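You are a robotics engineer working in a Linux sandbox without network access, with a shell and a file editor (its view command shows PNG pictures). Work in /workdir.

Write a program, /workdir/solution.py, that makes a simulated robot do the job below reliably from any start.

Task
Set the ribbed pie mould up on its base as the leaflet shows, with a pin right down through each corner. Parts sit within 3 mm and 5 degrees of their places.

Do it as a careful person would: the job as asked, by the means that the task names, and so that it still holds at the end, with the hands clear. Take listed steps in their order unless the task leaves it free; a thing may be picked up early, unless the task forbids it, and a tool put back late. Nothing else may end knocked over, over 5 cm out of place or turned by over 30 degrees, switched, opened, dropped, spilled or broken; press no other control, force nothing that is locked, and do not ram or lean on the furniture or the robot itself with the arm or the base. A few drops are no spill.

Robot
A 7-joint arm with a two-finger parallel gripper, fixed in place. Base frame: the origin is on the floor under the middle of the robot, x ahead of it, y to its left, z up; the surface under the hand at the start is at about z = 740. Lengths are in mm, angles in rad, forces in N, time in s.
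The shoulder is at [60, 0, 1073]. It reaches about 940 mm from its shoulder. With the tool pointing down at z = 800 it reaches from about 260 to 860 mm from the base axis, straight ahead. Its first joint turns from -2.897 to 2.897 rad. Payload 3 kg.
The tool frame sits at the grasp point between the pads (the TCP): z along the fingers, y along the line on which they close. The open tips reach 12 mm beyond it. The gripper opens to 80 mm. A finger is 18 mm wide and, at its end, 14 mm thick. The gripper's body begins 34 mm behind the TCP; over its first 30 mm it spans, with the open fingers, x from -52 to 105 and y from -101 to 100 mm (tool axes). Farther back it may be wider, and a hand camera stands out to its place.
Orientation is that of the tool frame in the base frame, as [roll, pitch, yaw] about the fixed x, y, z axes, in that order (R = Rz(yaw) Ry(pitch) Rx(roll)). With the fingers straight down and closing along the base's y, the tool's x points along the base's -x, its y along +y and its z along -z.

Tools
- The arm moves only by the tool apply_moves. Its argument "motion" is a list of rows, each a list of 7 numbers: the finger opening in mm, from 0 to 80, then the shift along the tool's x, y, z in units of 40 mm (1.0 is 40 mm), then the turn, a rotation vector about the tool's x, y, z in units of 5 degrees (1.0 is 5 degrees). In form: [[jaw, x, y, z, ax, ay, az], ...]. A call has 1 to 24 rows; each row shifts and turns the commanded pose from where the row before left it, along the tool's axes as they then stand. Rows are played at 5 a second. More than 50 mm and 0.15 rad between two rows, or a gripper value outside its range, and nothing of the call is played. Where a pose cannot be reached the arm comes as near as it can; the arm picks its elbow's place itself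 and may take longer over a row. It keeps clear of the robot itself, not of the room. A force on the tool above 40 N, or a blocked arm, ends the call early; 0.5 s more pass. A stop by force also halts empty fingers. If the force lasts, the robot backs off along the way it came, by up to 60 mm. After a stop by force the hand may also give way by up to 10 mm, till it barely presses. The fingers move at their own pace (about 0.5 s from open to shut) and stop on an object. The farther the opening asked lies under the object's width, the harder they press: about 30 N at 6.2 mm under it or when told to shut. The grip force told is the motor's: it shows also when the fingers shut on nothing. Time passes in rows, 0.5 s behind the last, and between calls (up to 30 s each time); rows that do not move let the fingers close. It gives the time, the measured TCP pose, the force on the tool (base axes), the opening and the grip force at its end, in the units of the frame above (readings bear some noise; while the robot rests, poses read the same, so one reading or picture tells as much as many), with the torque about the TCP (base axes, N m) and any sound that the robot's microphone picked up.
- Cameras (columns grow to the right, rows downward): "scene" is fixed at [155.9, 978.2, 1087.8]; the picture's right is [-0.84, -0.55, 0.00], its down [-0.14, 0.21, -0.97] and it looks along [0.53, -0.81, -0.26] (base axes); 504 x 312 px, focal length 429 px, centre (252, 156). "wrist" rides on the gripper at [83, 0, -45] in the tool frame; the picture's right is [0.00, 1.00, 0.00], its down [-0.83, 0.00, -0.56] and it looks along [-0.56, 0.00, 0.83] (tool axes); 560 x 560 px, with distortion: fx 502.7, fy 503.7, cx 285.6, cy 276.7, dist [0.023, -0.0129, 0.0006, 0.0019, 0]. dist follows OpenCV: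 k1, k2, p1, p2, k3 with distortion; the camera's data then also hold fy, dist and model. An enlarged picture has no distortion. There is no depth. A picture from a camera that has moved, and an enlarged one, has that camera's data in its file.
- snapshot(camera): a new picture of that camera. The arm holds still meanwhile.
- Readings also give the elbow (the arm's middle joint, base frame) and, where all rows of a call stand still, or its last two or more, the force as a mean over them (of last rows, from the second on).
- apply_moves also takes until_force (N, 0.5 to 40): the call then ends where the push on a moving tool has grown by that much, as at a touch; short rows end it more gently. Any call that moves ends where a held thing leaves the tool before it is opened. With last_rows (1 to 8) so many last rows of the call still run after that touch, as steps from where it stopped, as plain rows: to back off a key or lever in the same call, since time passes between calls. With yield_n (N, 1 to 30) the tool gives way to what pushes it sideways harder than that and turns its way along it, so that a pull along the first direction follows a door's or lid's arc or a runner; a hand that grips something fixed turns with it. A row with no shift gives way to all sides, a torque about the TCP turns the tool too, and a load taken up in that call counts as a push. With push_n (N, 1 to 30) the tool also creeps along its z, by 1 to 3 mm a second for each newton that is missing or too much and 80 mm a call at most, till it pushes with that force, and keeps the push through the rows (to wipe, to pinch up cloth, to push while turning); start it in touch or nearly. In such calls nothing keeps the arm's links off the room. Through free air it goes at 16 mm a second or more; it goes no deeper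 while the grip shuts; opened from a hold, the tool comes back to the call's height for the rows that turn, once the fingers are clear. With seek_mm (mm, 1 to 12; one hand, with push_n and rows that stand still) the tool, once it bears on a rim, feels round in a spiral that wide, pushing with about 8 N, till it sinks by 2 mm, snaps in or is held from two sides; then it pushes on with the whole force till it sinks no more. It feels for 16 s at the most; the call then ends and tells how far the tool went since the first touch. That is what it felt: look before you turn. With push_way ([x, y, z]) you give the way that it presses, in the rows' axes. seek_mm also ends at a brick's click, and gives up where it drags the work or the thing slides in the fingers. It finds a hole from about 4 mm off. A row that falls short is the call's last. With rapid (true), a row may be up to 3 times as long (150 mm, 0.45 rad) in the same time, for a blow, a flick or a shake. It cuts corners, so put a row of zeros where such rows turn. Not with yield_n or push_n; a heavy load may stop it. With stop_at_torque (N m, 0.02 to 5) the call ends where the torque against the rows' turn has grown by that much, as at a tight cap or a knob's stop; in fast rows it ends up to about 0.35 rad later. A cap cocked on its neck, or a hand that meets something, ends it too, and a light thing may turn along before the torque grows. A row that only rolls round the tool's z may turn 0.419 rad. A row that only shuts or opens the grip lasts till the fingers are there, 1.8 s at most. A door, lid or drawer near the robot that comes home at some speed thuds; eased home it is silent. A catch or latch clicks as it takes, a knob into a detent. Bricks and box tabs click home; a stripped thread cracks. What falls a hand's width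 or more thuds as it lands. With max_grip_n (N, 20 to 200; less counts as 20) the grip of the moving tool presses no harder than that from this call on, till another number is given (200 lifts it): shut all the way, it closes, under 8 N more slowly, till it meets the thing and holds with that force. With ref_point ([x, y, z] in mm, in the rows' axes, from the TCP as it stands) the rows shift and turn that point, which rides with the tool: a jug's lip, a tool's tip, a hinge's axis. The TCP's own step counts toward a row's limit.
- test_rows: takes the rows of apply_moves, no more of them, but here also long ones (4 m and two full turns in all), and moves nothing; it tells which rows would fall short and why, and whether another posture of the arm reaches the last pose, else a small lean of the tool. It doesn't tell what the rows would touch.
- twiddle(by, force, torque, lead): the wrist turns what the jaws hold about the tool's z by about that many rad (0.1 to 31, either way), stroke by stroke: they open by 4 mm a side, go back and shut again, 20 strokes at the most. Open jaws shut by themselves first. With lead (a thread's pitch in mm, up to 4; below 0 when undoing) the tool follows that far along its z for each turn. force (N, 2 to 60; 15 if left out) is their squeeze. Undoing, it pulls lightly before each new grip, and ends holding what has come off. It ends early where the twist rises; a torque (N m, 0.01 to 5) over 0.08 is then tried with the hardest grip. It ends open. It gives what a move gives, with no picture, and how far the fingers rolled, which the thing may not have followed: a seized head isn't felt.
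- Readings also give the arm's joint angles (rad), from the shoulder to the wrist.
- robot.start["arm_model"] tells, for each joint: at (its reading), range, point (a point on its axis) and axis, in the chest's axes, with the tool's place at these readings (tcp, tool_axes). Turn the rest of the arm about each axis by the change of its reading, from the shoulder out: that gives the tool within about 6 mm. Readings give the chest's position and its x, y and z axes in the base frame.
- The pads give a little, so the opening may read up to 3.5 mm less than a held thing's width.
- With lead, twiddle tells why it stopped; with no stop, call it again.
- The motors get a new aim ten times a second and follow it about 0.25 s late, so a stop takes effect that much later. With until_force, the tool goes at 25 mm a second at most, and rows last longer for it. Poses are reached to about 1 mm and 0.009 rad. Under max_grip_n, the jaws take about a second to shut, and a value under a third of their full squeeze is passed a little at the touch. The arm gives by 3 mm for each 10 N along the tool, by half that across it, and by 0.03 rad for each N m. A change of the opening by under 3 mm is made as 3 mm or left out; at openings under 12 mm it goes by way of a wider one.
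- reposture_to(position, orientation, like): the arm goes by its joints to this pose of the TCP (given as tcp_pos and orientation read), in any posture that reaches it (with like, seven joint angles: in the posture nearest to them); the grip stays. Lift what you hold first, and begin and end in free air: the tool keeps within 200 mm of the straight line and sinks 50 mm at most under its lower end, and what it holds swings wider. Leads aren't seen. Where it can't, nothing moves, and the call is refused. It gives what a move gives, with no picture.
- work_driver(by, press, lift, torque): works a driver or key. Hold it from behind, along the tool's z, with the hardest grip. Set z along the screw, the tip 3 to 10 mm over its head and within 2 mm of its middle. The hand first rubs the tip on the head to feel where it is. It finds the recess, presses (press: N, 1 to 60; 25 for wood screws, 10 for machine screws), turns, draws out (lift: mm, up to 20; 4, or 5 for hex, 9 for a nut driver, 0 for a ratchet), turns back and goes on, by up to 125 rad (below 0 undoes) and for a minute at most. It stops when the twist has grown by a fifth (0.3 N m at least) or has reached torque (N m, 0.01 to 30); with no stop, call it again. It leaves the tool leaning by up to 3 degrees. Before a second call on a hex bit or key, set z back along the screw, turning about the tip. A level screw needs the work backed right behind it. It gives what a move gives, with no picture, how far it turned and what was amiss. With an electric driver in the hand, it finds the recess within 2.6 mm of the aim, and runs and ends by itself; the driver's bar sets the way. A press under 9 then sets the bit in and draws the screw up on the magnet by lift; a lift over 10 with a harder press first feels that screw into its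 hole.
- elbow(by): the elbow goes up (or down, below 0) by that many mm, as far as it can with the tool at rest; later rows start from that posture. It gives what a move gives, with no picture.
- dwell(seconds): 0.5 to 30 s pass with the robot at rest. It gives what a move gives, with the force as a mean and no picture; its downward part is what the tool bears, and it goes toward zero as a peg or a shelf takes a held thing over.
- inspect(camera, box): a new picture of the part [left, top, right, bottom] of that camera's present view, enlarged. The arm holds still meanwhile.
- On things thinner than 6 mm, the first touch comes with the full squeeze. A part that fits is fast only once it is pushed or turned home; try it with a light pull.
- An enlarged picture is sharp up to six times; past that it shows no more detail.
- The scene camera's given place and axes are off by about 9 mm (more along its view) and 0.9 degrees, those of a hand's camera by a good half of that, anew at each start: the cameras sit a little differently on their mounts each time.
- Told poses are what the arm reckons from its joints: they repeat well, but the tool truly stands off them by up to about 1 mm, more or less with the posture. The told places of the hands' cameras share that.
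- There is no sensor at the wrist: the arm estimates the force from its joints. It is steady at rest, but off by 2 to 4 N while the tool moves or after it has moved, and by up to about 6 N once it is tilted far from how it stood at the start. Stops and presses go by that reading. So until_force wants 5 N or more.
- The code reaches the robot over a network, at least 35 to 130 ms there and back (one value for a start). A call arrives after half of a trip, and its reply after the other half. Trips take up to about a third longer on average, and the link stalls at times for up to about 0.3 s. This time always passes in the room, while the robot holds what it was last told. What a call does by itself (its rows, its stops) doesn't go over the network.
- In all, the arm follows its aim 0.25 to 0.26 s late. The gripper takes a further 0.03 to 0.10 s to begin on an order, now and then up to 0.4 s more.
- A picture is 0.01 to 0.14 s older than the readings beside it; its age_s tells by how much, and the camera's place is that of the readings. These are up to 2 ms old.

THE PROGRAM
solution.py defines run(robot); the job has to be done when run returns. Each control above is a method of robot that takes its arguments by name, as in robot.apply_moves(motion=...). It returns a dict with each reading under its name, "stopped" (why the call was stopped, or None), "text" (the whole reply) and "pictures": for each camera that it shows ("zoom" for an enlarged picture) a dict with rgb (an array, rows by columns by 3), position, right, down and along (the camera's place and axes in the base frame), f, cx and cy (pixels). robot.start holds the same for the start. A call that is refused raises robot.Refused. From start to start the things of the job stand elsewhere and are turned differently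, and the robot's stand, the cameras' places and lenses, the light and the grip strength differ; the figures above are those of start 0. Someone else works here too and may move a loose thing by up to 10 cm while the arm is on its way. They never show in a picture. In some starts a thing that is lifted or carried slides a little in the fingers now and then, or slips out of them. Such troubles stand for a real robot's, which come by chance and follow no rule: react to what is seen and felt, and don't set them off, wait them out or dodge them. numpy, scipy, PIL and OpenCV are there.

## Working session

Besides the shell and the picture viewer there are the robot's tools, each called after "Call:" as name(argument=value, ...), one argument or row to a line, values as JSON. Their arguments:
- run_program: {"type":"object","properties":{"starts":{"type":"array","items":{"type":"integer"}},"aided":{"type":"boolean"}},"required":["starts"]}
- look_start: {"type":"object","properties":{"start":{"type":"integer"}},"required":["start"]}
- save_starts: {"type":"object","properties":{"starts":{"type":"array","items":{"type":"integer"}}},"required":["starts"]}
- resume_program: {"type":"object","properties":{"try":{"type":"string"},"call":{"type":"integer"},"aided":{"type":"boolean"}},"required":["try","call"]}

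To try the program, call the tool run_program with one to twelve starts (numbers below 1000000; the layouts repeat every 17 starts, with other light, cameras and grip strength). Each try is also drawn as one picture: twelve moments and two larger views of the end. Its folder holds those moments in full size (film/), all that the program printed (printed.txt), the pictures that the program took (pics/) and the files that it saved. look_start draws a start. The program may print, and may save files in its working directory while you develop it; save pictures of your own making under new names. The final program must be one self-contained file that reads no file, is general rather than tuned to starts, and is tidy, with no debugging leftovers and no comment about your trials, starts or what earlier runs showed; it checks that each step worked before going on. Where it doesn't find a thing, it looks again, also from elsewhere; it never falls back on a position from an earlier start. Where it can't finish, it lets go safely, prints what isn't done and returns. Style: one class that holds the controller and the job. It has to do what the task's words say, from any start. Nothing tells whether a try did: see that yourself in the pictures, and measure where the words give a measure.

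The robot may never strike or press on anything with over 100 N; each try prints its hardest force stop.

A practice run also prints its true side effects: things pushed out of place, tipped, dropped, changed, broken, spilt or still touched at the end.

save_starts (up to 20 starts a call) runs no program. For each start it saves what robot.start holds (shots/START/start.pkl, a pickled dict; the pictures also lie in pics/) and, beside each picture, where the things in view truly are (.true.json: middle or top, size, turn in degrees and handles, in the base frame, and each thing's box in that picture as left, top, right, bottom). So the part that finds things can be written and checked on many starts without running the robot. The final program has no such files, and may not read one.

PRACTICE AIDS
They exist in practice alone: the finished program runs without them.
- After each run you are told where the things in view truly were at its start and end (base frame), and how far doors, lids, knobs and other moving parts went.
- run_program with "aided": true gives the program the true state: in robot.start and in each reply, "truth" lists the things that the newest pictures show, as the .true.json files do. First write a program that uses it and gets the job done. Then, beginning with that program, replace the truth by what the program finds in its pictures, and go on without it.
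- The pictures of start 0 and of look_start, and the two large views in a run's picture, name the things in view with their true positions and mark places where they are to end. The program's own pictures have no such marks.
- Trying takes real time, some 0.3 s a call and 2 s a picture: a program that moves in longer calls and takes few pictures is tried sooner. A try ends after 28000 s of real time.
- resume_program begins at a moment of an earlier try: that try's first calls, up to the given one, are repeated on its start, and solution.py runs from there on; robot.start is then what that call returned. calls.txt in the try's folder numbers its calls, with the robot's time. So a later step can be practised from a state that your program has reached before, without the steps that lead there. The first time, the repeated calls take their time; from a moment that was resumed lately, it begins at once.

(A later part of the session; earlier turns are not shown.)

```bash
cd /workdir && ls && ls dev && cat build.sh && wc -l dev/p*.py && cat dev/p1_geom.py
```

```text
build.sh
dev
dev_bak1
pics
runs
shots
solution.py
start0
cal0.npy
cal0.py
clean.py
collect.py
data.py
dims.py
dims2.py
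explore_base.py
fing.py
lib.py
meas.py
mf.py
mont.py
mounts.pkl
names.py
p1_geom.py
p2_fit.py
p3_find.py
p4_plan.py
p5_job.py
p9_dev.py
slips.py
sub.py
t1.py
t10.py
t11.py
t12.py
t13.py
t2.py
t3.py
t4.py
t5.py
t6.py
t7.py
t8.py
t9.py
tr.py
vis0.py
x1.py
x2.py
x3.py
x4.py
x5.py
#!/bin/sh
# ./build.sh final | ./build.sh [drop settings, e.g. '(0.4, 2, "end side pin")']
cd /workdir; cat dev/p1_geom.py dev/p2_fit.py dev/p3_find.py dev/p4_plan.py dev/p5_job.py > dev/clean.py
if [ "$1" = final ]; then cp dev/clean.py solution.py; else cat dev/clean.py > solution.py; sed "s/@DROPS@/${1:-None}/" dev/p9_dev.py >> solution.py; fi
python -c "import ast;ast.parse(open('/workdir/solution.py').read())" && wc -l solution.py
  228 dev/p1_geom.py
  274 dev/p2_fit.py
  231 dev/p3_find.py
  116 dev/p4_plan.py
  805 dev/p5_job.py
  111 dev/p9_dev.py
 1765 total
"""Sets the ribbed pie mould up on its base: two ends, two sides, then a pin through each corner.

Everything is measured with the hand camera, by fitting the edges of the known parts to its
pictures.  Lengths are in mm and angles in rad; a pose is a 4 x 4 matrix in the base frame.
"""
from contextlib import suppress
from itertools import chain, product
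from types import SimpleNamespace as Record

import cv2
import numpy as np
from scipy.ndimage import gaussian_filter1d, map_coordinates
from scipy.optimize import least_squares
from scipy.spatial.transform import Rotation

DEG = np.pi / 180
EX, EY, EZ = np.eye(3)
TABLE_Z = 740.0
SHOULDER = np.array([60.0, 0.0, 1073.0])
HAND_BOXES = [((-52, -101, -64), (105, 101, -34)), ((-70, -105, -230), (125, 105, -64))]
HAND_CORNERS = np.array([corner for low, high in HAND_BOXES for corner in product(*zip(low, high))])
FINGER_HALF, FINGER_TIP = 9.25, 12.0

# The base: origin under its middle, x along it.  The walls stand in its groove.
BASE_HALF, BASE_TOP, GROOVE_FLOOR = (114.8, 59.8), 8.0, 3.0
CORNER_X, CORNER_Y = 90.0, 36.0
# A wall: origin under the middle of its foot, x along it, a hinge tube at each end.
TUBE_R, SINK_R, BORE_R, SINK_DEPTH = 6.5, 4.25, 3.0, 1.25
WALL_TOP, BEAD_Z, BEAD_R, FOOT_HALF, FOOT_TOP = 61.8, 59.85, 1.8, 5.85, 1.35
# A pin: origin in the middle of its ring, z up, the ring in the x-z plane.
RING_R, WIRE_R, SHAFT_R, PIN_LENGTH, CONE_LENGTH, TIP_R = 8.8, 2.2, 2.4, 77.0, 5.0, 0.8
# The pin holder: origin under its middle, x along its row of holes.
HOLDER_HALF, HOLDER_TOP, HOLDER_HOLES, RING_Z = (90.0, 25.0), 36.0, (-67.5, -22.5, 22.5, 67.5), 83.0
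# The leaflet: origin in the middle of its lower edge, z up the leaning sheet, y toward its back.
SHEET_HALF, SHEET_HEIGHT, SHEET_LEAN = 210.0, 297.0, 26.8 * DEG


def box(half_x, half_y, bottom, top, x=0.0):
    return np.array([x - half_x, -half_y, bottom]), np.array([x + half_x, half_y, top])


def wall_kind(name, rank, span, half, tube, offsets):
    """span is the distance of the tubes from the middle, half that of the plate's ends, tube their heights."""
    boxes = [box(half, BEAD_R, 0, WALL_TOP), box(half, FOOT_HALF, 0, FOOT_TOP)]
    return Record(name=name, rank=rank, span=span, half=half, tube=tube,
                  boxes=boxes + [box(TUBE_R, TUBE_R, *tube, x) for x in (-span, span)],
                  thickness=2 * BEAD_R, offsets=offsets, heights=(50, 56, 62),
                  pitches=(0, 6, 12, 18), rolls=(0, 5, 10, 15, 20, 26),
                  width=WALL_TOP, middle=WALL_TOP / 2, foot=WALL_TOP / 2, rest=6.3)


# Standing, a part is gripped across its thickness, at one of the offsets and heights, with one of the pitches and
# rolls (degrees).  Lying, it is gripped across its width at the z of its middle, which is then rest above the
# table and foot away from its lower end.
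END = wall_kind("end", 0, CORNER_Y, 28.7, (0.0, 29.5), (0, 10, -10))
SIDE = wall_kind("side", 1, CORNER_X, 82.9, (30.6, WALL_TOP), (30, 20, 40, 50))
PIN = Record(name="pin", rank=2, boxes=[box(RING_R + WIRE_R, WIRE_R, -11, 11), box(SHAFT_R, SHAFT_R, -PIN_LENGTH, -11)],
             thickness=2 * WIRE_R, offsets=(0, 3, -3), heights=(3,), pitches=(0, 6, 12, 18), rolls=(0, 3, 6),
             width=2 * (RING_R + WIRE_R), middle=0.0, foot=PIN_LENGTH, rest=WIRE_R)
BASE = Record(name="base", boxes=[box(*BASE_HALF, 0, GROOVE_FLOOR)])
HOLDER = Record(name="pin holder", boxes=[box(*HOLDER_HALF, 0, HOLDER_TOP)])
LEAFLET = Record(name="leaflet", boxes=[box(SHEET_HALF, 1, 0, SHEET_HEIGHT)])


# ---------------------------------------------------------------- poses

def pose(position=(0, 0, 0), turn=(0, 0, 0)):
    """The pose at this position, turned by this rotation vector."""
    T = np.eye(4)
    T[:3, :3], T[:3, 3] = Rotation.from_rotvec(turn).as_matrix(), position
    return T


def upright(position, yaw):
    return pose(position, (0, 0, yaw))


def lying(kind, position, yaw):
    """The pose of a part that lies flat with its middle at this position, its foot a right angle left of yaw."""
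    return upright(position, yaw) @ pose(turn=(np.pi / 2, 0, 0)) @ pose((0, 0, -kind.middle))


def middle_of(part):
    return apply(part.pose, (0, 0, part.kind.middle))


def lies(T):
    return T[2, 2] < 0.7


def inv(T):
    return np.linalg.inv(T)


def apply(T, points):
    return np.asarray(points, float) @ T[:3, :3].T + T[:3, 3]


def shifted(T, by):
    return pose(by) @ T


def turn_of(T):
    return Rotation.from_matrix(T[:3, :3]).as_rotvec()


def yaw_of(T):
    return np.arctan2(T[1, 0], T[0, 0])


def wrap(angle, period=2 * np.pi):
    return (angle + period / 2) % period - period / 2


def length(v):
    return np.linalg.norm(v, axis=-1)


def unit(v):
    return v / np.maximum(length(v), 1e-9)[..., None]


def level(angle):
    """The level unit vector in this direction."""
    return np.array([np.cos(angle), np.sin(angle), 0.0])


def hand(position, heading, pitch=0.0, roll=0.0):
    """The tool pointing down with its camera facing along heading; pitch turns the view downward."""
    return upright(position, heading) @ pose(turn=(0, np.pi, 0)) @ pose(turn=(roll, 0, 0)) @ pose(turn=(0, pitch, 0))


def lean_and_heading(T):
    """Splits a tool pose into its lean from straight down (a rotation vector) and its heading."""
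    axis = np.cross(-EZ, T[:3, 2])
    lean = unit(axis) * np.arctan2(length(axis), -T[2, 2])
    return lean, wrap(yaw_of(pose(turn=-lean) @ T) + np.pi)


# ---------------------------------------------------------------- camera

def camera_pose(picture):
    """The pose that is told for the camera of a picture."""
    axes = np.column_stack([picture["right"], picture["down"], picture["along"]])
    return pose(picture["position"], Rotation.from_matrix(axes).as_rotvec())


def view_of(picture, mount, camera, opening):
    """A picture with its lens and its pose (the told one, corrected by mount), and the hand as it stood."""
    told = camera_pose(picture)
    return Record(rgb=np.asarray(picture["rgb"], np.float32), told=told, pose=told @ mount,
                  tool=told @ mount @ inv(camera), opening=opening,
                  f=np.array([picture["f"], picture.get("fy", picture["f"])]),
                  c=np.array([picture["cx"], picture["cy"]]) - 0.5,
                  dist=np.asarray(picture.get("dist", np.zeros(5)), float))


def distort(view, q):
    k1, k2, p1, p2, k3 = view.dist
    x, y = np.moveaxis(np.clip(q, -1.2, 1.2), -1, 0)
    r2 = x * x + y * y
    gain = r2 * (k1 + r2 * (k2 + r2 * k3))
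    return q + np.stack([x * gain + 2 * p1 * x * y + p2 * (r2 + 2 * x * x),
                         y * gain + p1 * (r2 + 2 * y * y) + 2 * p2 * x * y], -1)


def project(view, points):
    q = (points - view.pose[:3, 3]) @ view.pose[:3, :3]
    return distort(view, q[..., :2] / np.maximum(q[..., 2:], 1e-3)) * view.f + view.c


def rays(view, pixels):
    seen = (np.asarray(pixels, float) - view.c) / view.f
    q = seen
    for _ in range(4):
        q = q + seen - distort(view, q)
    return unit(np.concatenate([q, np.ones_like(q[..., :1])], -1) @ view.pose[:3, :3].T)


def on_plane(view, pixels, z):
    """Where the rays of these pixels come down to the height z."""
    d, eye = rays(view, pixels), view.pose[:3, 3]
    return eye + d * ((z - eye[2]) / np.minimum(d[..., 2], -1e-3))[..., None]


def inside(view, pixels, margin=0):
    return np.all((pixels >= margin) & (pixels <= np.array(view.rgb.shape[1::-1]) - 1 - margin), -1)


def sample(image, pixels):
    """The image's channels at these pixels."""
    at = [pixels[..., 1], pixels[..., 0]]
    return np.stack([map_coordinates(image[..., k], at, order=1, mode="nearest") for k in range(image.shape[2])], -1)


def behind_box(eye, points, low, high):
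    """Which of the points the box hides from the eye."""
    d = points - eye
    d = np.where(np.abs(d) < 1e-9, 1e-9, d)
    a, b = (np.asarray(low) - eye) / d, (np.asarray(high) - eye) / d
    enter, leave = np.minimum(a, b).max(-1), np.maximum(a, b).min(-1)
    return (enter < leave) & (enter < 1) & (leave > 0)


def finger_boxes(opening):
    """The fingers as boxes (low corner, high corner) in the tool frame."""
    y = opening / 2
    parts = [((-10, y, -8), (10, y + 15, 12)), ((-12, y, -20), (12, y + 22, -8)), ((-13, y, -40), (13, y + 28, -20))]
    return parts + [((lo[0], -hi[1], lo[2]), (hi[0], -lo[1], hi[2])) for lo, hi in parts]


def behind_fingers(view, points):
    to_tool = inv(view.tool)
    eye, points = apply(to_tool, view.pose[:3, 3]), apply(to_tool, points)
    hidden = np.zeros(points.shape[:-1], bool)
    for low, high in finger_boxes(view.opening):
        hidden |= behind_box(eye, points, np.array(low) - (1.5, 0.3, 1.5), np.array(high) + (1.5, 0.3, 1.5))
    return hidden


def behind_things(things, view, points):
    """Which of the points these things hide in the view."""
    hidden = np.zeros(points.shape[:-1], bool)
    for thing in things:
        eye, local = apply(inv(thing.pose), view.pose[:3, 3]), apply(inv(thing.pose), points)
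        for low, high in thing.kind.boxes:
            hidden |= behind_box(eye, local, low - 0.7, high + 0.7)
    return hidden
```

```bash
cd /workdir && cat dev/p2_fit.py
```

```text
# ---------------------------------------------------------------- outlines of the parts
# An outline is a function of the eye's place in the part's frame.  It gives the edges seen from there
# as rows of [point, tangent, way toward the brighter side (zero where that is not known)].

def line(a, b, count, brighter=(0, 0, 0)):
    a, b = np.asarray(a, float), np.asarray(b, float)
    points = a + np.linspace(0, 1, count)[:, None] * (b - a)
    return np.stack(np.broadcast_arrays(points, unit(b - a), np.asarray(brighter, float)), 1)


def circle(centre, radius, count, brighter_outside=0):
    angle = np.arange(count) * 2 * np.pi / count
    out = np.stack([np.cos(angle), np.sin(angle), 0 * angle], 1)
    return np.stack([centre + radius * out, np.cross(EZ, out), brighter_outside * out], 1)


def rod(eye, a, b, radius, count, brighter_outside=0, end_radius=None):
    """The two flanks of a round rod from a to b."""
    a, b = np.asarray(a, float), np.asarray(b, float)
    axis = unit(b - a)
    toward = eye - a - axis * ((eye - a) @ axis)
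    sine = min(radius / length(toward), 0.9)
    flanks = [sine * unit(toward) + s * np.sqrt(1 - sine ** 2) * np.cross(axis, unit(toward)) for s in (-1, 1)]
    end_radius = radius if end_radius is None else end_radius
    return np.concatenate([line(a + radius * n, b + end_radius * n, count, brighter_outside * n) for n in flanks])


def behind_tube(eye, points, x, heights):
    """Which of the points the upright tube at (x, 0) hides from the eye."""
    d, start = eye - points, points[:, :2] - (x, 0)
    a, b = (d[:, :2] ** 2).sum(1) + 1e-9, (start * d[:, :2]).sum(1)
    root = b * b - a * ((start ** 2).sum(1) - (TUBE_R - 0.2) ** 2)
    enter, leave = [(-b + s * np.sqrt(np.maximum(root, 0))) / a for s in (-1, 1)]
    levels = (np.array(heights)[:, None] - points[:, 2]) / (d[:, 2] + 1e-9)
    return (root > 0) & (np.maximum(np.maximum(enter, levels.min(0)), 1e-3) < np.minimum(leave, levels.max(0)))


def behind_plate(kind, eye, points):
    """Which of a wall's own points its plate, bead and foot hide from the eye."""
    cores = (0.7, 0, BEAD_Z), (BEAD_R - 0.6, BEAD_Z - 1.2, BEAD_Z + 1.2), (FOOT_HALF - 0.3, 0, 0.8)
    return np.any([behind_box(eye, points, *box(kind.half - 0.3, *core)) for core in cores], 0)


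def box_outline(half, top, brighter_outside):
    def outline(eye):
        edges = []
        for across, along, reach, run in ((EX, EY, half[0], half[1] - 3), (EY, EX, half[1], half[0] - 3)):
            for out in (across, -across):
                middle = out * reach + EZ * (0 if eye @ out > reach else top)
                edges.append(line(middle - along * run, middle + along * run, int(run / 2), brighter_outside * out))
        return np.concatenate(edges)
    return outline


base_outline = box_outline(BASE_HALF, BASE_TOP, 1)


def mouth_outline(eye, centre=(0, 0, 0), count=32):
    """The top of a tube: its rim, its countersink and its dark bore."""
    centre = np.asarray(centre, float)
    bore = circle(centre - SINK_DEPTH * EZ, BORE_R, count, 1)
    sight = eye - bore[:, 0]
    through = bore[:, 0] + sight * SINK_DEPTH / sight[:, 2:] - centre
    return np.concatenate([circle(centre, TUBE_R, count), circle(centre, SINK_R, count),
                           bore[length(through) < SINK_R - 0.3]])


def wall_outline(kind, sunk=0.0):
    """A wall's edges, without those in its lowest sunk mm."""
    def outline(eye):
        count, run = int(kind.half / 1.5), kind.half - 1
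        edges = np.concatenate(
            [rod(eye, (-run, 0, BEAD_Z), (run, 0, BEAD_Z), BEAD_R, count)]
            + [line((-run, y, FOOT_TOP), (run, y, FOOT_TOP), count) for y in (-FOOT_HALF, FOOT_HALF)]
            + [line((x, -5, FOOT_TOP), (x, 5, FOOT_TOP), 6) for x in (-kind.half, kind.half)])
        low, high = kind.tube
        tubes = []
        for x in (-kind.span, kind.span):
            edges = edges[~behind_tube(eye, edges[:, 0], x, kind.tube)]
            hem = circle(np.array([x, 0, low]), TUBE_R, 32)
            hem = hem[(unit(eye - hem[:, 0]) * (hem[:, 0] - (x, 0, low))).sum(1) > 0.3]
            tubes += [mouth_outline(eye, (x, 0, high)), hem, rod(eye, (x, 0, low + 1), (x, 0, high - 1), TUBE_R, 12)]
        edges = np.concatenate([edges] + tubes)
        return edges[~behind_plate(kind, eye, edges[:, 0]) & (edges[:, 0, 2] >= sunk)]
    return outline


def flat_outline(kind):
    """The edges of a wall that lies with its y up."""
    def outline(eye):
        count, run, (low, high) = int(kind.half / 2.5), kind.half - 1, kind.tube
        free = (high + 2, BEAD_Z - 2) if low == 0 else (2, low - 2)
        edges = [rod(eye, (-run, 0, BEAD_Z), (run, 0, BEAD_Z), BEAD_R, count),
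                 line((-run, FOOT_HALF, FOOT_TOP / 2), (run, FOOT_HALF, FOOT_TOP / 2), 2 * count)]
        for s in (-1, 1):
            edges += [line((s * kind.half, 0, free[0]), (s * kind.half, 0, free[1]), 12),
                      rod(eye, (s * kind.span, 0, low + 1), (s * kind.span, 0, high - 1), TUBE_R, 12)]
            edges += [circle(np.array([s * kind.span, 0, z]), TUBE_R, 16)[1:8] for z in kind.tube]
        return np.concatenate(edges)
    return outline


def mould_outline(parts):
    """The base with the walls among these parts, whose poses are given in its frame."""
    def outline(eye):
        view = Record(pose=pose(eye))
        edges = base_outline(eye)
        pieces = [edges[~behind_things(parts, view, edges[:, 0])]]
        for part in parts:
            if part.kind is not PIN:
                edges = wall_outline(part.kind, BASE_TOP)(apply(inv(part.pose), eye)) @ part.pose[:3, :3].T
                edges[:, 0] += part.pose[:3, 3]
                pieces.append(edges[~behind_things([p for p in parts if p is not part], view, edges[:, 0])])
        return np.concatenate(pieces)
    return outline


def finger_outline(opening):
    """The edges of the fingertips and of the seams behind the pads, in the tool frame."""
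    y = opening / 2
    edges = np.concatenate([edge for s in (-1, 1) for edge in (
        line((8.6, s * (y + 9.43), -5), (8.6, s * (y + 9.43), 5), 10, s * EY),
        line((6.85, s * (y + 1.5), 11.47), (6.85, s * (y + 8.5), 11.47), 8, EZ))])
    return lambda eye: edges


def ring_outline(eye):
    """A pin's ring, seen more or less from its face."""
    angle = np.linspace(-60, 240, 31) * DEG
    out = np.stack([np.cos(angle), 0 * angle, np.sin(angle)], 1)
    tangent = np.cross(EY, out)
    flank = unit(np.cross(tangent, RING_R * out - eye))
    return np.concatenate([np.stack([RING_R * out + WIRE_R * n, tangent, -n], 1) for n in (flank, -flank)])


def point_outline(eye):
    """The lower half of a pin's shaft, and its point."""
    neck, tip = (CONE_LENGTH - PIN_LENGTH) * EZ, (TIP_R - PIN_LENGTH) * EZ
    across = unit(np.cross(EZ, eye - tip))
    out = unit(np.cross(across, eye - tip))
    return np.concatenate([rod(eye, -44 * EZ, neck + 2 * EZ, SHAFT_R, 9, -1), rod(eye, neck, tip, SHAFT_R, 8, -1, TIP_R),
                           line(tip + TIP_R * out - 0.2 * across, tip + TIP_R * out + 0.2 * across, 5, -out)])


def pin_outline(eye):
    return np.concatenate([ring_outline(eye), rod(eye, -14 * EZ, -42 * EZ, SHAFT_R, 15, -1), point_outline(eye)])


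# ---------------------------------------------------------------- fitting outlines to pictures

def tone(view):
    """The picture, smoothed, on a scale where equal steps mean about equal contrast."""
    if not hasattr(view, "tone"):
        view.tone = cv2.GaussianBlur(view.rgb, (0, 0), 0.6) / np.median(view.rgb.mean(2).clip(90, None))
    return view.tone


def find_edges(view, outline, T, reach, paint=tone, others=()):
    """Seeks each edge of the outline in the picture, up to reach mm to either side of where T puts it."""
    eye = view.pose[:3, 3]
    edges = outline(apply(inv(T), eye))
    points = apply(T, edges[:, 0])
    pixels = project(view, points)
    seen = inside(view, pixels, 3)
    if others is not None:
        seen &= ~behind_fingers(view, points) & ~behind_things(others, view, points)
    edges, points, pixels = edges[seen], points[seen], pixels[seen]
    if not len(points):
        return None
    normal = unit(project(view, points + 0.05 * edges[:, 1] @ T[:3, :3].T) - pixels) @ [[0, 1], [-1, 0]]
    polarity = np.sign(((project(view, points + 0.05 * edges[:, 2] @ T[:3, :3].T) - pixels) * normal).sum(1))
    scale = view.f[0] / ((points - eye) @ view.pose[:3, 2])
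    width = np.maximum(reach * scale, 1.5)
    step = max(0.33, width.max() / 40)
    offsets = np.arange(-np.ceil(width.max() / step) - 6, np.ceil(width.max() / step) + 7) * step
    profile = sample(paint(view), pixels[:, None] + normal[:, None] * offsets[:, None])
    slope = gaussian_filter1d(profile, 1.5, axis=1, order=1) / step
    strength = np.where(polarity[:, None] == 0, np.sqrt((slope ** 2).mean(2)), slope.mean(2) * polarity[:, None])
    before, here, after = strength[:, :-2], strength[:, 1:-1], strength[:, 2:]
    away = np.abs(offsets[1:-1]) / width[:, None]
    merit = np.where((here >= before) & (here > after) & (away <= 1), here * (1 - 0.6 * away ** 2), 0)
    at = np.arange(len(points)), merit.argmax(1)
    offset = offsets[1:-1][at[1]] + step * (before[at] - after[at]) / np.minimum(
        2 * (before[at] - 2 * here[at] + after[at]), -1e-9)
    weight = np.where(merit[at] > 0, np.clip((here[at] - 0.012) / 0.04, 0, 1), 0)
    pixels = pixels + normal * np.where(weight > 0, offset, 0)[:, None]
    tangent = normal @ [[0, 1], [-1, 0]]
    lengthwise = np.sqrt(((sample(paint(view), pixels + tangent) - sample(paint(view), pixels - tangent)) ** 2).mean(1))
    weight *= np.clip(2 - 2.5 * lengthwise / np.maximum(here[at], 1e-6) / 2, 0, 1)
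    return Record(view=view, points=edges[:, 0], pixels=pixels, normal=normal, weight=weight, scale=scale, width=width)


def misfit(found, T):
    return ((project(found.view, apply(T, found.points)) - found.pixels) * found.normal).sum(1)


def fit(views, outline, guess, spread, reaches, paint=tone, others=(), play=0.04):
    """Moves the outline from guess onto the edges in the pictures.

    spread tells how far it may be from guess, along and about its own axes; reaches gives the width
    of the search in each round; others are the things that may hide it besides the fingers (None:
    not even those); play is how many mm plain edges may stray.  The result holds the pose, the
    square of its distance from guess in spreads (effort), the outline's points that are in view,
    how well each was found there (hits) and the mean of that (support).
    """
    spread = np.asarray(spread, float)
    free = np.flatnonzero(spread)
    change = np.zeros(6)

    def posed(x):
        return guess @ pose(x[:3], x[3:])

    for reach in reaches:
        found = [f for f in (find_edges(v, outline, posed(change), reach, paint, others) for v in views) if f]
        if not found:
            return Record(pose=guess, points=np.zeros((0, 3)), hits=np.zeros(0), support=0.0, effort=0.0)
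        weight, scale, width = (np.concatenate([getattr(f, k) for f in found]) for k in ("weight", "scale", "width"))
        noise = np.hypot(0.3, play * scale) if paint is tone else np.hypot(0.6, 0.25 * scale)

        def residual(x):
            return np.concatenate([misfit(f, posed(x)) for f in found])

        error = residual(change)
        slopes = np.stack([(residual(change + 1e-4 * np.eye(6)[k]) - error) / 1e-4 for k in free], 1)
        step = np.zeros(len(free))
        for tolerance in (1.0, 0.6, 0.35, 0.25, 0.25):
            miss = (error + slopes @ step) / np.maximum(tolerance * width, noise)
            trust = weight / (1 + miss ** 2) ** 2 / (3 * noise) ** 2
            certainty = slopes.T @ (slopes * trust[:, None]) + np.diag(spread[free] ** -2)
            step = -np.linalg.solve(certainty, slopes.T @ (trust * error) + change[free] / spread[free] ** 2)
        change[free] += step
    hits = weight * (np.abs(residual(change)) < 2 * noise)
    return Record(pose=posed(change), points=np.concatenate([f.points for f in found]), hits=hits,
                  support=hits.mean(), effort=((change[free] / spread[free]) ** 2).sum())


def best_fit(views, outline, guess, changes, *settings, enough=1.0, **options):
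    """Fits from guess and, unless that finds enough support, from these changes of it, which must do clearly better."""
    fits = [fit(views, outline, guess, *settings, **options)]
    if fits[0].support < enough:
        fits += [fit(views, outline, guess @ change, *settings, **options) for change in changes]
    return max(fits, key=lambda found: found.support - 0.03 * min(found.effort, 4) + 0.06 * (found is fits[0]))


def fit_mount(views, base):
    """Finds how the camera sits on the hand from views of the base and the fingers: (mount, base), or None."""
    def unpack(x):
        return pose(x[:3], x[3:6]), shifted(base, x[6:9]) @ upright((0, 0, 0), x[9])

    def residual(x):
        mount, T = unpack(x)
        for view in views:
            view.pose = view.told @ mount
        prior = np.r_[x[:3] / 20, x[3:6] / (2 * DEG), (T[2, 3] - TABLE_Z) / 1.5]
        return np.concatenate([misfit(f, T) * f.weight * 0.5 for f in on_base]
                              + [misfit(f, f.view.tool) * f.weight for f in on_fingers] + [prior])

    def edges(view, outline, guess, spread, reaches, others):
        own = fit([view], outline, guess, spread, reaches, others=others)
        return [find_edges(view, outline, own.pose, reaches[-1], others=others)] if own.support > 0.5 else []

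    x, on_fingers = np.zeros(10), []
    for doubt in (25, 8, 4):
        on_base = [f for view in views for f in edges(
            view, base_outline, unpack(x)[1], (doubt, doubt, 3, 0, 0, 0.02), (doubt, doubt / 2, doubt / 4, 1.5, 1.5), ())]
        if len(on_base) < 4:
            return None
        x = least_squares(residual, x, loss="soft_l1", f_scale=0.4, x_scale="jac").x
        residual(x)
        on_fingers = [f for view in views for f in edges(
            view, finger_outline(view.opening), view.tool, (4, 4, 4, 0.01, 0, 0.01), (4, 2.5, 1.2, 1), None)]
    return unpack(x) if len(on_fingers) > 2 and np.percentile(np.abs(residual(x)), 75) < 0.6 else None
```

```bash
cd /workdir && cat dev/p3_find.py dev/p4_plan.py
```

```text
# ---------------------------------------------------------------- finding things

def hue(view):
    """How warm each pixel's colour is: the log of red over blue."""
    smooth = cv2.GaussianBlur(view.rgb, (0, 0), 1.0)
    return np.log((smooth[..., 0] + 8) / (smooth[..., 2] + 8))


def clear_of_fingers(view):
    """The mask of the pixels that the fingers don't cover."""
    mask = np.ones(view.rgb.shape[:2], np.uint8)
    for low, high in finger_boxes(view.opening):
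        corners = np.array(np.meshgrid(*zip(low, high))).reshape(3, -1).T
        hull = cv2.convexHull(project(view, apply(view.tool, corners)).clip(-5000, 5000).astype(np.int32))
        cv2.fillConvexPoly(mask, hull, 0)
    return mask > 0


def patches(view, mask, z, least, grain=5):
    """The mask's patches of at least so many mm2 and grain px across, each as the smallest rectangle round it at height z."""
    mask = cv2.morphologyEx((mask & clear_of_fingers(view)).astype(np.uint8), cv2.MORPH_OPEN, np.ones((grain, grain)))
    found = []
    for contour in cv2.findContours(mask, cv2.RETR_EXTERNAL, cv2.CHAIN_APPROX_NONE)[0]:
        rim = on_plane(view, contour[:, 0], z)[:, :2].astype(np.float32)
        area = cv2.contourArea(rim)
        if area >= least:
            middle, (a, b), angle = cv2.minAreaRect(rim)
            found.append(Record(pose=upright((*middle, TABLE_Z), angle * DEG + (a < b) * np.pi / 2),
                                size=np.array([max(a, b), min(a, b)]), area=area))
    return sorted(found, key=lambda patch: -patch.area)


def base_patches(view):
    """Dark blue patches that may be the base or a part of it."""
    light, warmth = view.rgb.mean(2), hue(view)
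    bright = light > np.percentile(light, 70)
    mask = (light < 0.62 * np.median(light[bright])) & (warmth < np.median(warmth[bright]) - 0.4)
    return [p for p in patches(view, mask, TABLE_Z + BASE_TOP, 2500) if p.size[0] < 290 and p.size[1] < 175]


def whole_base(view, z):
    """The base, where the picture shows all of it, else None."""
    for patch in base_patches(view):
        if np.all(np.abs(patch.size / BASE_HALF / 2 - 1) < 0.18):
            patch.pose[2, 3] = z
            found = fit([view], base_outline, patch.pose, (20, 20, 20, 0, 0, 0.2), (12, 6, 3, 1.5))
            if found.support > 0.55:
                return found.pose
    return None


def plan_view(view, image, z, step):
    """The image as from straight above, on a grid at height z: (its points, the values, which are in view)."""
    corners = on_plane(view, list(product((0, image.shape[1]), (0, image.shape[0]))), z)
    eye = view.pose[:3, 3]
    low, high = [np.clip(f(corners[:, :2], 0), eye[:2] - 520, eye[:2] + 520) for f in (np.min, np.max)]
    grid = np.stack(np.meshgrid(np.arange(low[0], high[0], step), np.arange(low[1], high[1], step), [z]), -1)[:, :, 0]
    pixels = project(view, grid).astype(np.float32)
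    valid = inside(view, pixels, 6) & (cv2.remap(clear_of_fingers(view).astype(np.uint8), pixels, None, 0) > 0)
    return grid, cv2.remap(image.astype(np.float32), pixels, None, cv2.INTER_LINEAR), valid


def bores(view, z):
    """Places at height z where the picture shows a dark spot of a bore's size, the clearest first."""
    grid, plan, valid = plan_view(view, np.log(view.rgb.mean(2) + 15), z, 0.8)
    plan = cv2.GaussianBlur(plan, (0, 0), 1.1)
    ring = np.stack([np.roll(plan, (round(6 * np.sin(a)), round(6 * np.cos(a))), (0, 1))
                     for a in np.arange(10) * np.pi / 5])
    depth = cv2.GaussianBlur(np.partition(ring, 1, axis=0)[1] - plan, (0, 0), 0.8)
    peaks = (depth == cv2.dilate(depth, np.ones((9, 9)))) & (depth > 0.2) & valid
    return grid[peaks][np.argsort(-depth[peaks])][:60]


def glint(view, T, kind):
    """For points along a wall's bead: whether they are in view, and how surely a bright line runs there."""
    points = apply(T, line((2 - kind.half, 0, BEAD_Z + 1), (kind.half - 2, 0, BEAD_Z + 1), 24)[:, 0])
    across = unit(np.cross(T[:3, 0], points - view.pose[:3, 3]))
    pixels = project(view, points[:, None] + across[:, None] * np.arange(-5, 5.1, 0.5)[:, None])
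    profile = sample(tone(view), pixels)[..., 2]
    height = profile[:, 6:15].max(1) - np.maximum(profile[:, :8].min(1), profile[:, 13:].min(1))
    seen = inside(view, pixels[:, 10], 3) & ~behind_fingers(view, points)
    return seen, seen * np.clip((height - 0.05) / 0.12, 0, 1)


def wall_likeness(kind, views, fits):
    """From 0 to 1, how well the pictures show both mouths of a wall and both halves of its bead."""
    x, z = np.concatenate([f.points for f in fits]).T[::2]
    hits = np.concatenate([f.hits for f in fits])
    mouth = (np.abs(x) > kind.half + 0.1) & (z > kind.tube[1] - SINK_DEPTH - 0.1)
    seen, bright = np.sum([glint(view, f.pose, kind) for view, f in zip(views, fits)], 0).reshape(2, 2, -1).sum(2)
    parts = [hits[piece].sum() / (piece.sum() + 4) for piece in (mouth & (x < 0), mouth & (x > 0))]
    return np.prod(np.r_[parts, bright / (seen + 1)] + 0.02) ** 0.25


def walls_in(views, kind, z, others):
    """The walls of this kind that stand at height z in these pictures, the likeliest first."""
    spots = [(spot, view) for view in views for spot in bores(view, z + kind.tube[1] - SINK_DEPTH)
             if not behind_things(others, view, spot)]
    places = np.array([spot for spot, _ in spots]).reshape(-1, 3)
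    outline, found = wall_outline(kind), []
    apart = np.abs(length(places[:, None] - places) - 2 * kind.span)
    for i, j in zip(*np.nonzero(np.triu(apart < 2 + kind.span / 40))):
        way = places[j] - places[i]
        guess = upright((*(places[i] + way / 2)[:2], z), np.arctan2(way[1], way[0]))
        pair = [spots[i][1]] if spots[i][1] is spots[j][1] else [spots[i][1], spots[j][1]]
        fits = [fit([view], outline, guess, (1.5, 1.5, 0.5, 0, 0, 0.02), (1.2, 0.7)) for view in pair]
        found.append(Record(kind=kind, pose=guess, likeness=wall_likeness(kind, pair, fits)))
    walls = []
    for wall in sorted(found, key=lambda wall: -wall.likeness):
        if wall.likeness > 0.48 and all(length(wall.pose[:3, 3] - other.pose[:3, 3]) > 18 for other in walls):
            walls.append(wall)
    return walls


def table_colour(view):
    """The usual (warmth, light) of a picture that shows mostly the table."""
    light = view.rgb.mean(2)
    bright = light > np.percentile(light, 40)
    return np.median(hue(view)[bright]), np.median(light[bright])


def leaflet_in(views, warmth):
    """The leaflet, or None: a straight border from table to paper, with print on the paper behind it."""
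    best, best_score = None, 0.5
    grid = np.stack(np.meshgrid(np.arange(-210, 211, 6.0), [0], np.arange(20, 130, 6.0)), -1).reshape(-1, 3)
    rim = line((-600, 0, 0), (600, 0, 0), 241)[:, 0]
    maps = []
    for view in views:
        light, pale = cv2.GaussianBlur(view.rgb.mean(2), (0, 0), 1), hue(view) < warmth - 0.13
        top = np.percentile(light, 90)
        maps.append(np.stack([pale & (light > 0.7 * top), ~pale, light < 0.4 * top, clear_of_fingers(view)], -1).astype(np.float32))

    def shares(points):
        """How much of paper, table and print the pictures show at these points."""
        total = np.zeros(points.shape[:-1] + (4,))
        for view, kinds in zip(views, maps):
            pixels = project(view, points)
            seen = sample(kinds, pixels)
            total += seen * (seen[..., 3:] * inside(view, pixels)[..., None])
        return np.moveaxis(total[..., :3] / np.maximum(total[..., 3:], 1), -1, 0)

    for view, kinds in zip(views, maps):
        paper = cv2.morphologyEx((kinds[..., 0] * kinds[..., 3]).astype(np.uint8), cv2.MORPH_OPEN, np.ones((3, 3)))
        lines = cv2.HoughLinesP(cv2.Canny(paper * 255, 50, 100), 1, 0.5 * DEG, 70, minLineLength=130, maxLineGap=12)
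        for ends in [] if lines is None else lines.reshape(-1, 2, 2)[:12]:
            a, b = on_plane(view, ends, TABLE_Z)
            if np.cross(b - a, view.pose[:3, 3] - a)[2] > 0:
                a, b = b, a
            T = upright((a + b) / 2, np.arctan2(*(b - a)[1::-1]))
            sheet = T @ pose(turn=(-SHEET_LEAN, 0, 0))
            border = shares(apply(sheet, rim + 5 * EZ))[0] * shares(apply(T, rim - 8 * EY))[1]
            run = np.convolve(border, np.ones(85), "same")
            middle = rim[np.flatnonzero(run >= run.max() - 0.5)].mean(0)
            paper_share, _, print_share = shares(apply(sheet, grid + middle)).mean(1)
            score = run.max() / 85 * min(paper_share / 0.4, 1) * min(print_share / 0.08, 1)
            if score > best_score:
                best, best_score = Record(kind=LEAFLET, pose=sheet @ pose(middle)), score
    return best


def orange(view):
    """A picture that is bright where the colour is as strong as that of the holder's wood or of brass."""
    if not hasattr(view, "orange"):
        smooth = cv2.GaussianBlur(view.rgb, (0, 0), 0.8)
        view.orange = ((smooth[..., 0] - smooth[..., 2]) / (smooth[..., 0] + smooth[..., 2] + 20))[..., None]
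    return view.orange


holder_outline = box_outline(HOLDER_HALF, HOLDER_TOP, -1)


def holder_in(views, warmth, z):
    """The pin holder, or None: an orange block of the right size."""
    found = []
    for view in views:
        red, green = np.moveaxis(cv2.GaussianBlur(view.rgb[..., :2], (0, 0), 1), -1, 0)
        for patch in patches(view, (hue(view) > warmth + 0.45) & (green > 0.42 * red), z + 0.7 * HOLDER_TOP, 5000, 17):
            if 150 < patch.size[0] < 240 and patch.size[1] < 130:
                patch.pose[2, 3] = z
                found.append(fit([view], holder_outline, patch.pose, (20, 20, 1, 0, 0, 0.2), (25, 15, 8, 3, 1.5), orange))
    found = [f for f in found if f.support > 0.5]
    return Record(kind=HOLDER, pose=max(found, key=lambda f: f.hits.sum()).pose) if found else None


def pins_in(view, holder):
    """The pins that stand in the holder, each with its lean along the row of holes."""
    pins = []
    for x in HOLDER_HOLES:
        ring = fit([view], ring_outline, holder.pose @ pose((x, 0, RING_Z)), (3, 2, 0.5, 0, 0, 0.1), (4, 2, 1), orange)
        if ring.support > 0.4:
            aside = apply(inv(holder.pose), ring.pose[:3, 3])[0] - x
            lean = aside / (RING_Z - 0.6 * HOLDER_TOP)
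            pins.append(Record(kind=PIN, pose=holder.pose @ pose((x + aside, 0, RING_Z), (0, lean, 0))))
    return pins


def fit_lying(views, part, reaches, others):
    """Measures a part that lies about flat."""
    if part.kind is PIN:
        return fit(views, pin_outline, part.pose, (5, 3, 5, 0.1, 0.1, 0.02), reaches, orange, others)
    return fit(views, flat_outline(part.kind), part.pose, (5, 4, 5, 0.15, 0.1, 0.06), reaches, tone, others)


def lying_in(view, kind, warmth, z, others):
    """Parts of this kind that may lie at about the height z: patches of their colour and shape, the likeliest first."""
    light, step = view.rgb.mean(2), 1.5
    if kind is PIN:
        colour = np.clip((hue(view) - warmth - 0.25) / 0.25, 0, 1)
    else:
        colour = np.clip((warmth - 0.06 - hue(view)) / 0.08, 0, 1) * (light > 0.4 * np.percentile(light, 75))
    grid, plan, valid = plan_view(view, colour, z + kind.rest, step)
    plan *= valid
    plan[plan > 0] *= ~behind_things(others, view, grid[plan > 0])
    ticks = np.arange(-72, 73) * step
    local = apply(inv(lying(kind, (0, 0, 0), 0)), np.stack(np.meshgrid(ticks, ticks, [0]), -1)[:, :, 0])
    shape = np.any([np.all((local >= low) & (local <= high), -1) for low, high in kind.boxes], 0).astype(np.float32)
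    band = cv2.dilate(shape, np.ones((13, 13))) - cv2.dilate(shape, np.ones((3, 3)))
    stencil = shape / shape.sum() - band / band.sum()
    found = []
    for degrees in range(0, 360, 4):
        turned = cv2.warpAffine(stencil, cv2.getRotationMatrix2D((72, 72), -degrees, 1), stencil.shape)
        _, likeness, _, (column, row) = cv2.minMaxLoc(cv2.filter2D(plan, -1, turned, borderType=cv2.BORDER_CONSTANT))
        found.append(Record(kind=kind, pose=lying(kind, grid[row, column], degrees * DEG), likeness=likeness))
    parts = []
    for part in sorted(found, key=lambda part: -part.likeness):
        if part.likeness > 0.35 and all(length(middle_of(part) - middle_of(other)) > 30
                                        or part.pose[:3, 2] @ other.pose[:3, 2] < 0.8 for other in parts):
            parts.append(part)
    return parts[:6]


# ---------------------------------------------------------------- reach, room and paths

HALF_TURN = upright((0, 0, 0), np.pi)
FLAT_PITCHES = (0, 15, -15, 28)


def azimuth(point):
    return np.arctan2(point[1] - SHOULDER[1], point[0] - SHOULDER[0])


def polar(T):
    """A tool pose as [azimuth, radius, height, heading from the azimuth, lean], all seen from the shoulder."""
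    lean, heading = lean_and_heading(T)
    around = azimuth(T[:3, 3])
    return np.r_[around, length((T[:3, 3] - SHOULDER)[:2]), T[2, 3], 45 * DEG + wrap(heading - around - 45 * DEG), lean]


def from_polar(q):
    T = pose(turn=q[4:]) @ hand((0, 0, 0), q[0] + q[3])
    T[:3, 3] = SHOULDER[0] + q[1] * np.cos(q[0]), SHOULDER[1] + q[1] * np.sin(q[0]), q[2]
    return T


def spare_reach(T):
    """About how many mm the tool is from the nearest limit of the arm's stretch or of the wrist's roll."""
    way = T[:3, 3] - 207 * T[:3, 2] - SHOULDER
    along = way @ T[:3, 2]
    stretch = np.hypot(along, length(way - along * T[:3, 2]) - 88)
    return min(715 - stretch, stretch - 235, 2 * (160 - abs(polar(T)[3] / DEG - 45)))


def cloud(things):
    """Points all over these things."""
    points = [np.zeros((1, 3))]
    for thing in things:
        for low, high in thing.kind.boxes:
            axes = [np.linspace(a, b, 2 + int((b - a) / 10)) for a, b in zip(low, high)]
            points.append(apply(thing.pose, np.stack(np.meshgrid(*axes), -1).reshape(-1, 3)))
    return np.concatenate(points)


def gap(T, boxes, points):
    """The least distance of the points from boxes that are given in the frame T."""
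    local = apply(inv(T), points)
    return min(length(np.maximum(np.maximum(low - local, local - high), 0)).min() for low, high in boxes)


def strain(T, opening, points, room=14.0):
    """0 for a pose with reach and room to spare; it grows as they dwindle, to infinity."""
    reach = spare_reach(T)
    possible = reach > 0 and apply(T, HAND_CORNERS)[:, 2].min() > TABLE_Z + BASE_TOP + 2
    free = gap(T, HAND_BOXES + finger_boxes(opening), points) if possible else 0
    return np.inf if free < 2 else 8 * (max(0, 1 - reach / 20) ** 2 + max(0, 1 - free / room) ** 2)


def easiest(places, held, opening, points):
    """The place that the hand gets to most easily with a part held so: (strain, place)."""
    options = [(place.cost + sum(strain(shifted(place.pose, above * EZ) @ inv(held), opening, points) for above in (0, 80)),
                place) for place in places]
    return min(options, key=lambda option: option[0], default=(np.inf, None))


def straight(start, goal, step):
    """Poses on the straight line from start to goal, at most step mm apart."""
    change = inv(start) @ goal
    count = int(np.ceil(max(length(change[:3, 3]) / step, length(turn_of(change)) / 0.08, 1e-6)))
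    return [start @ pose(change[:3, 3] * s, turn_of(change) * s) for s in np.arange(1, count + 1) / count]


def arched(start, goal, rise, pull):
    """Poses from start to goal; the hand crosses over rise mm above the higher one and pull mm nearer to the robot."""
    first, last = polar(start), polar(goal)
    stations = np.array([first, first, last, last])
    stations[1:3, 2] = max(first[2], last[2]) + rise
    farthest = max(max(first[1], last[1]) - pull, 400)
    stations[1:3, 1] = np.minimum(stations[1:3, 1], farthest)
    poses = []
    for a, b in zip(stations, stations[1:]):
        d = b - a
        way = length(np.array([d[0] * max(a[1], b[1]), d[1], d[2]]))
        count = int(np.ceil(max(way / 42, (abs(d[0] + d[3]) + length(d[4:])) / 0.14)))
        poses += [from_polar(a + d * k / count) for k in range(1, count + 1)]
    return poses or [goal]


def both_ways(values):
    return sorted({sign * value for value in values for sign in (1, -1)})


def grips(kind):
    """The ways to grip a standing part, the best first: its cost, the hand's pose on it, and its own in the hand."""
    ways = []
    for (i, offset), (j, height), pitch, roll in product(
            enumerate(kind.offsets), enumerate(kind.heights), both_ways(kind.pitches), both_ways(kind.rolls)):
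        place = (-offset, 0, height)
        cost = 0.3 * i + 0.8 * j + abs(pitch) / 6 + abs(roll) / kind.rolls[1] * 0.6
        ways += [Record(cost=cost, hand=turn @ hand(place, 0, pitch * DEG, roll * DEG),
                        held=inv(hand(place, 0, pitch * DEG))) for turn in (np.eye(4), HALF_TURN)]
    return sorted(ways, key=lambda way: way.cost)


def on_tips(point, heading, pitch):
    """The tool pose that has the lowest edge of the fingertips at this point."""
    return hand(point, heading, pitch * DEG) @ pose((6 * np.sign(pitch), 0, -FINGER_TIP))


def flat_grips(kind):
    """The same for a lying part: across a pin's ring, or between the foot and the bead of a wall."""
    offsets = (0,) if kind is PIN else both_ways(np.arange(0, kind.half - 15, 10))
    ways = []
    for offset, heading, pitch in product(offsets, (0, np.pi), FLAT_PITCHES):
        T = inv(lying(kind, (0, 0, 0), 0)) @ on_tips((offset, 0, 1 - kind.rest), heading + (kind is PIN) * np.pi / 2, pitch)
        ways.append(Record(cost=abs(offset) / 25 + abs(pitch) / 8, hand=T, held=inv(T)))
    return sorted(ways, key=lambda way: way.cost)
```

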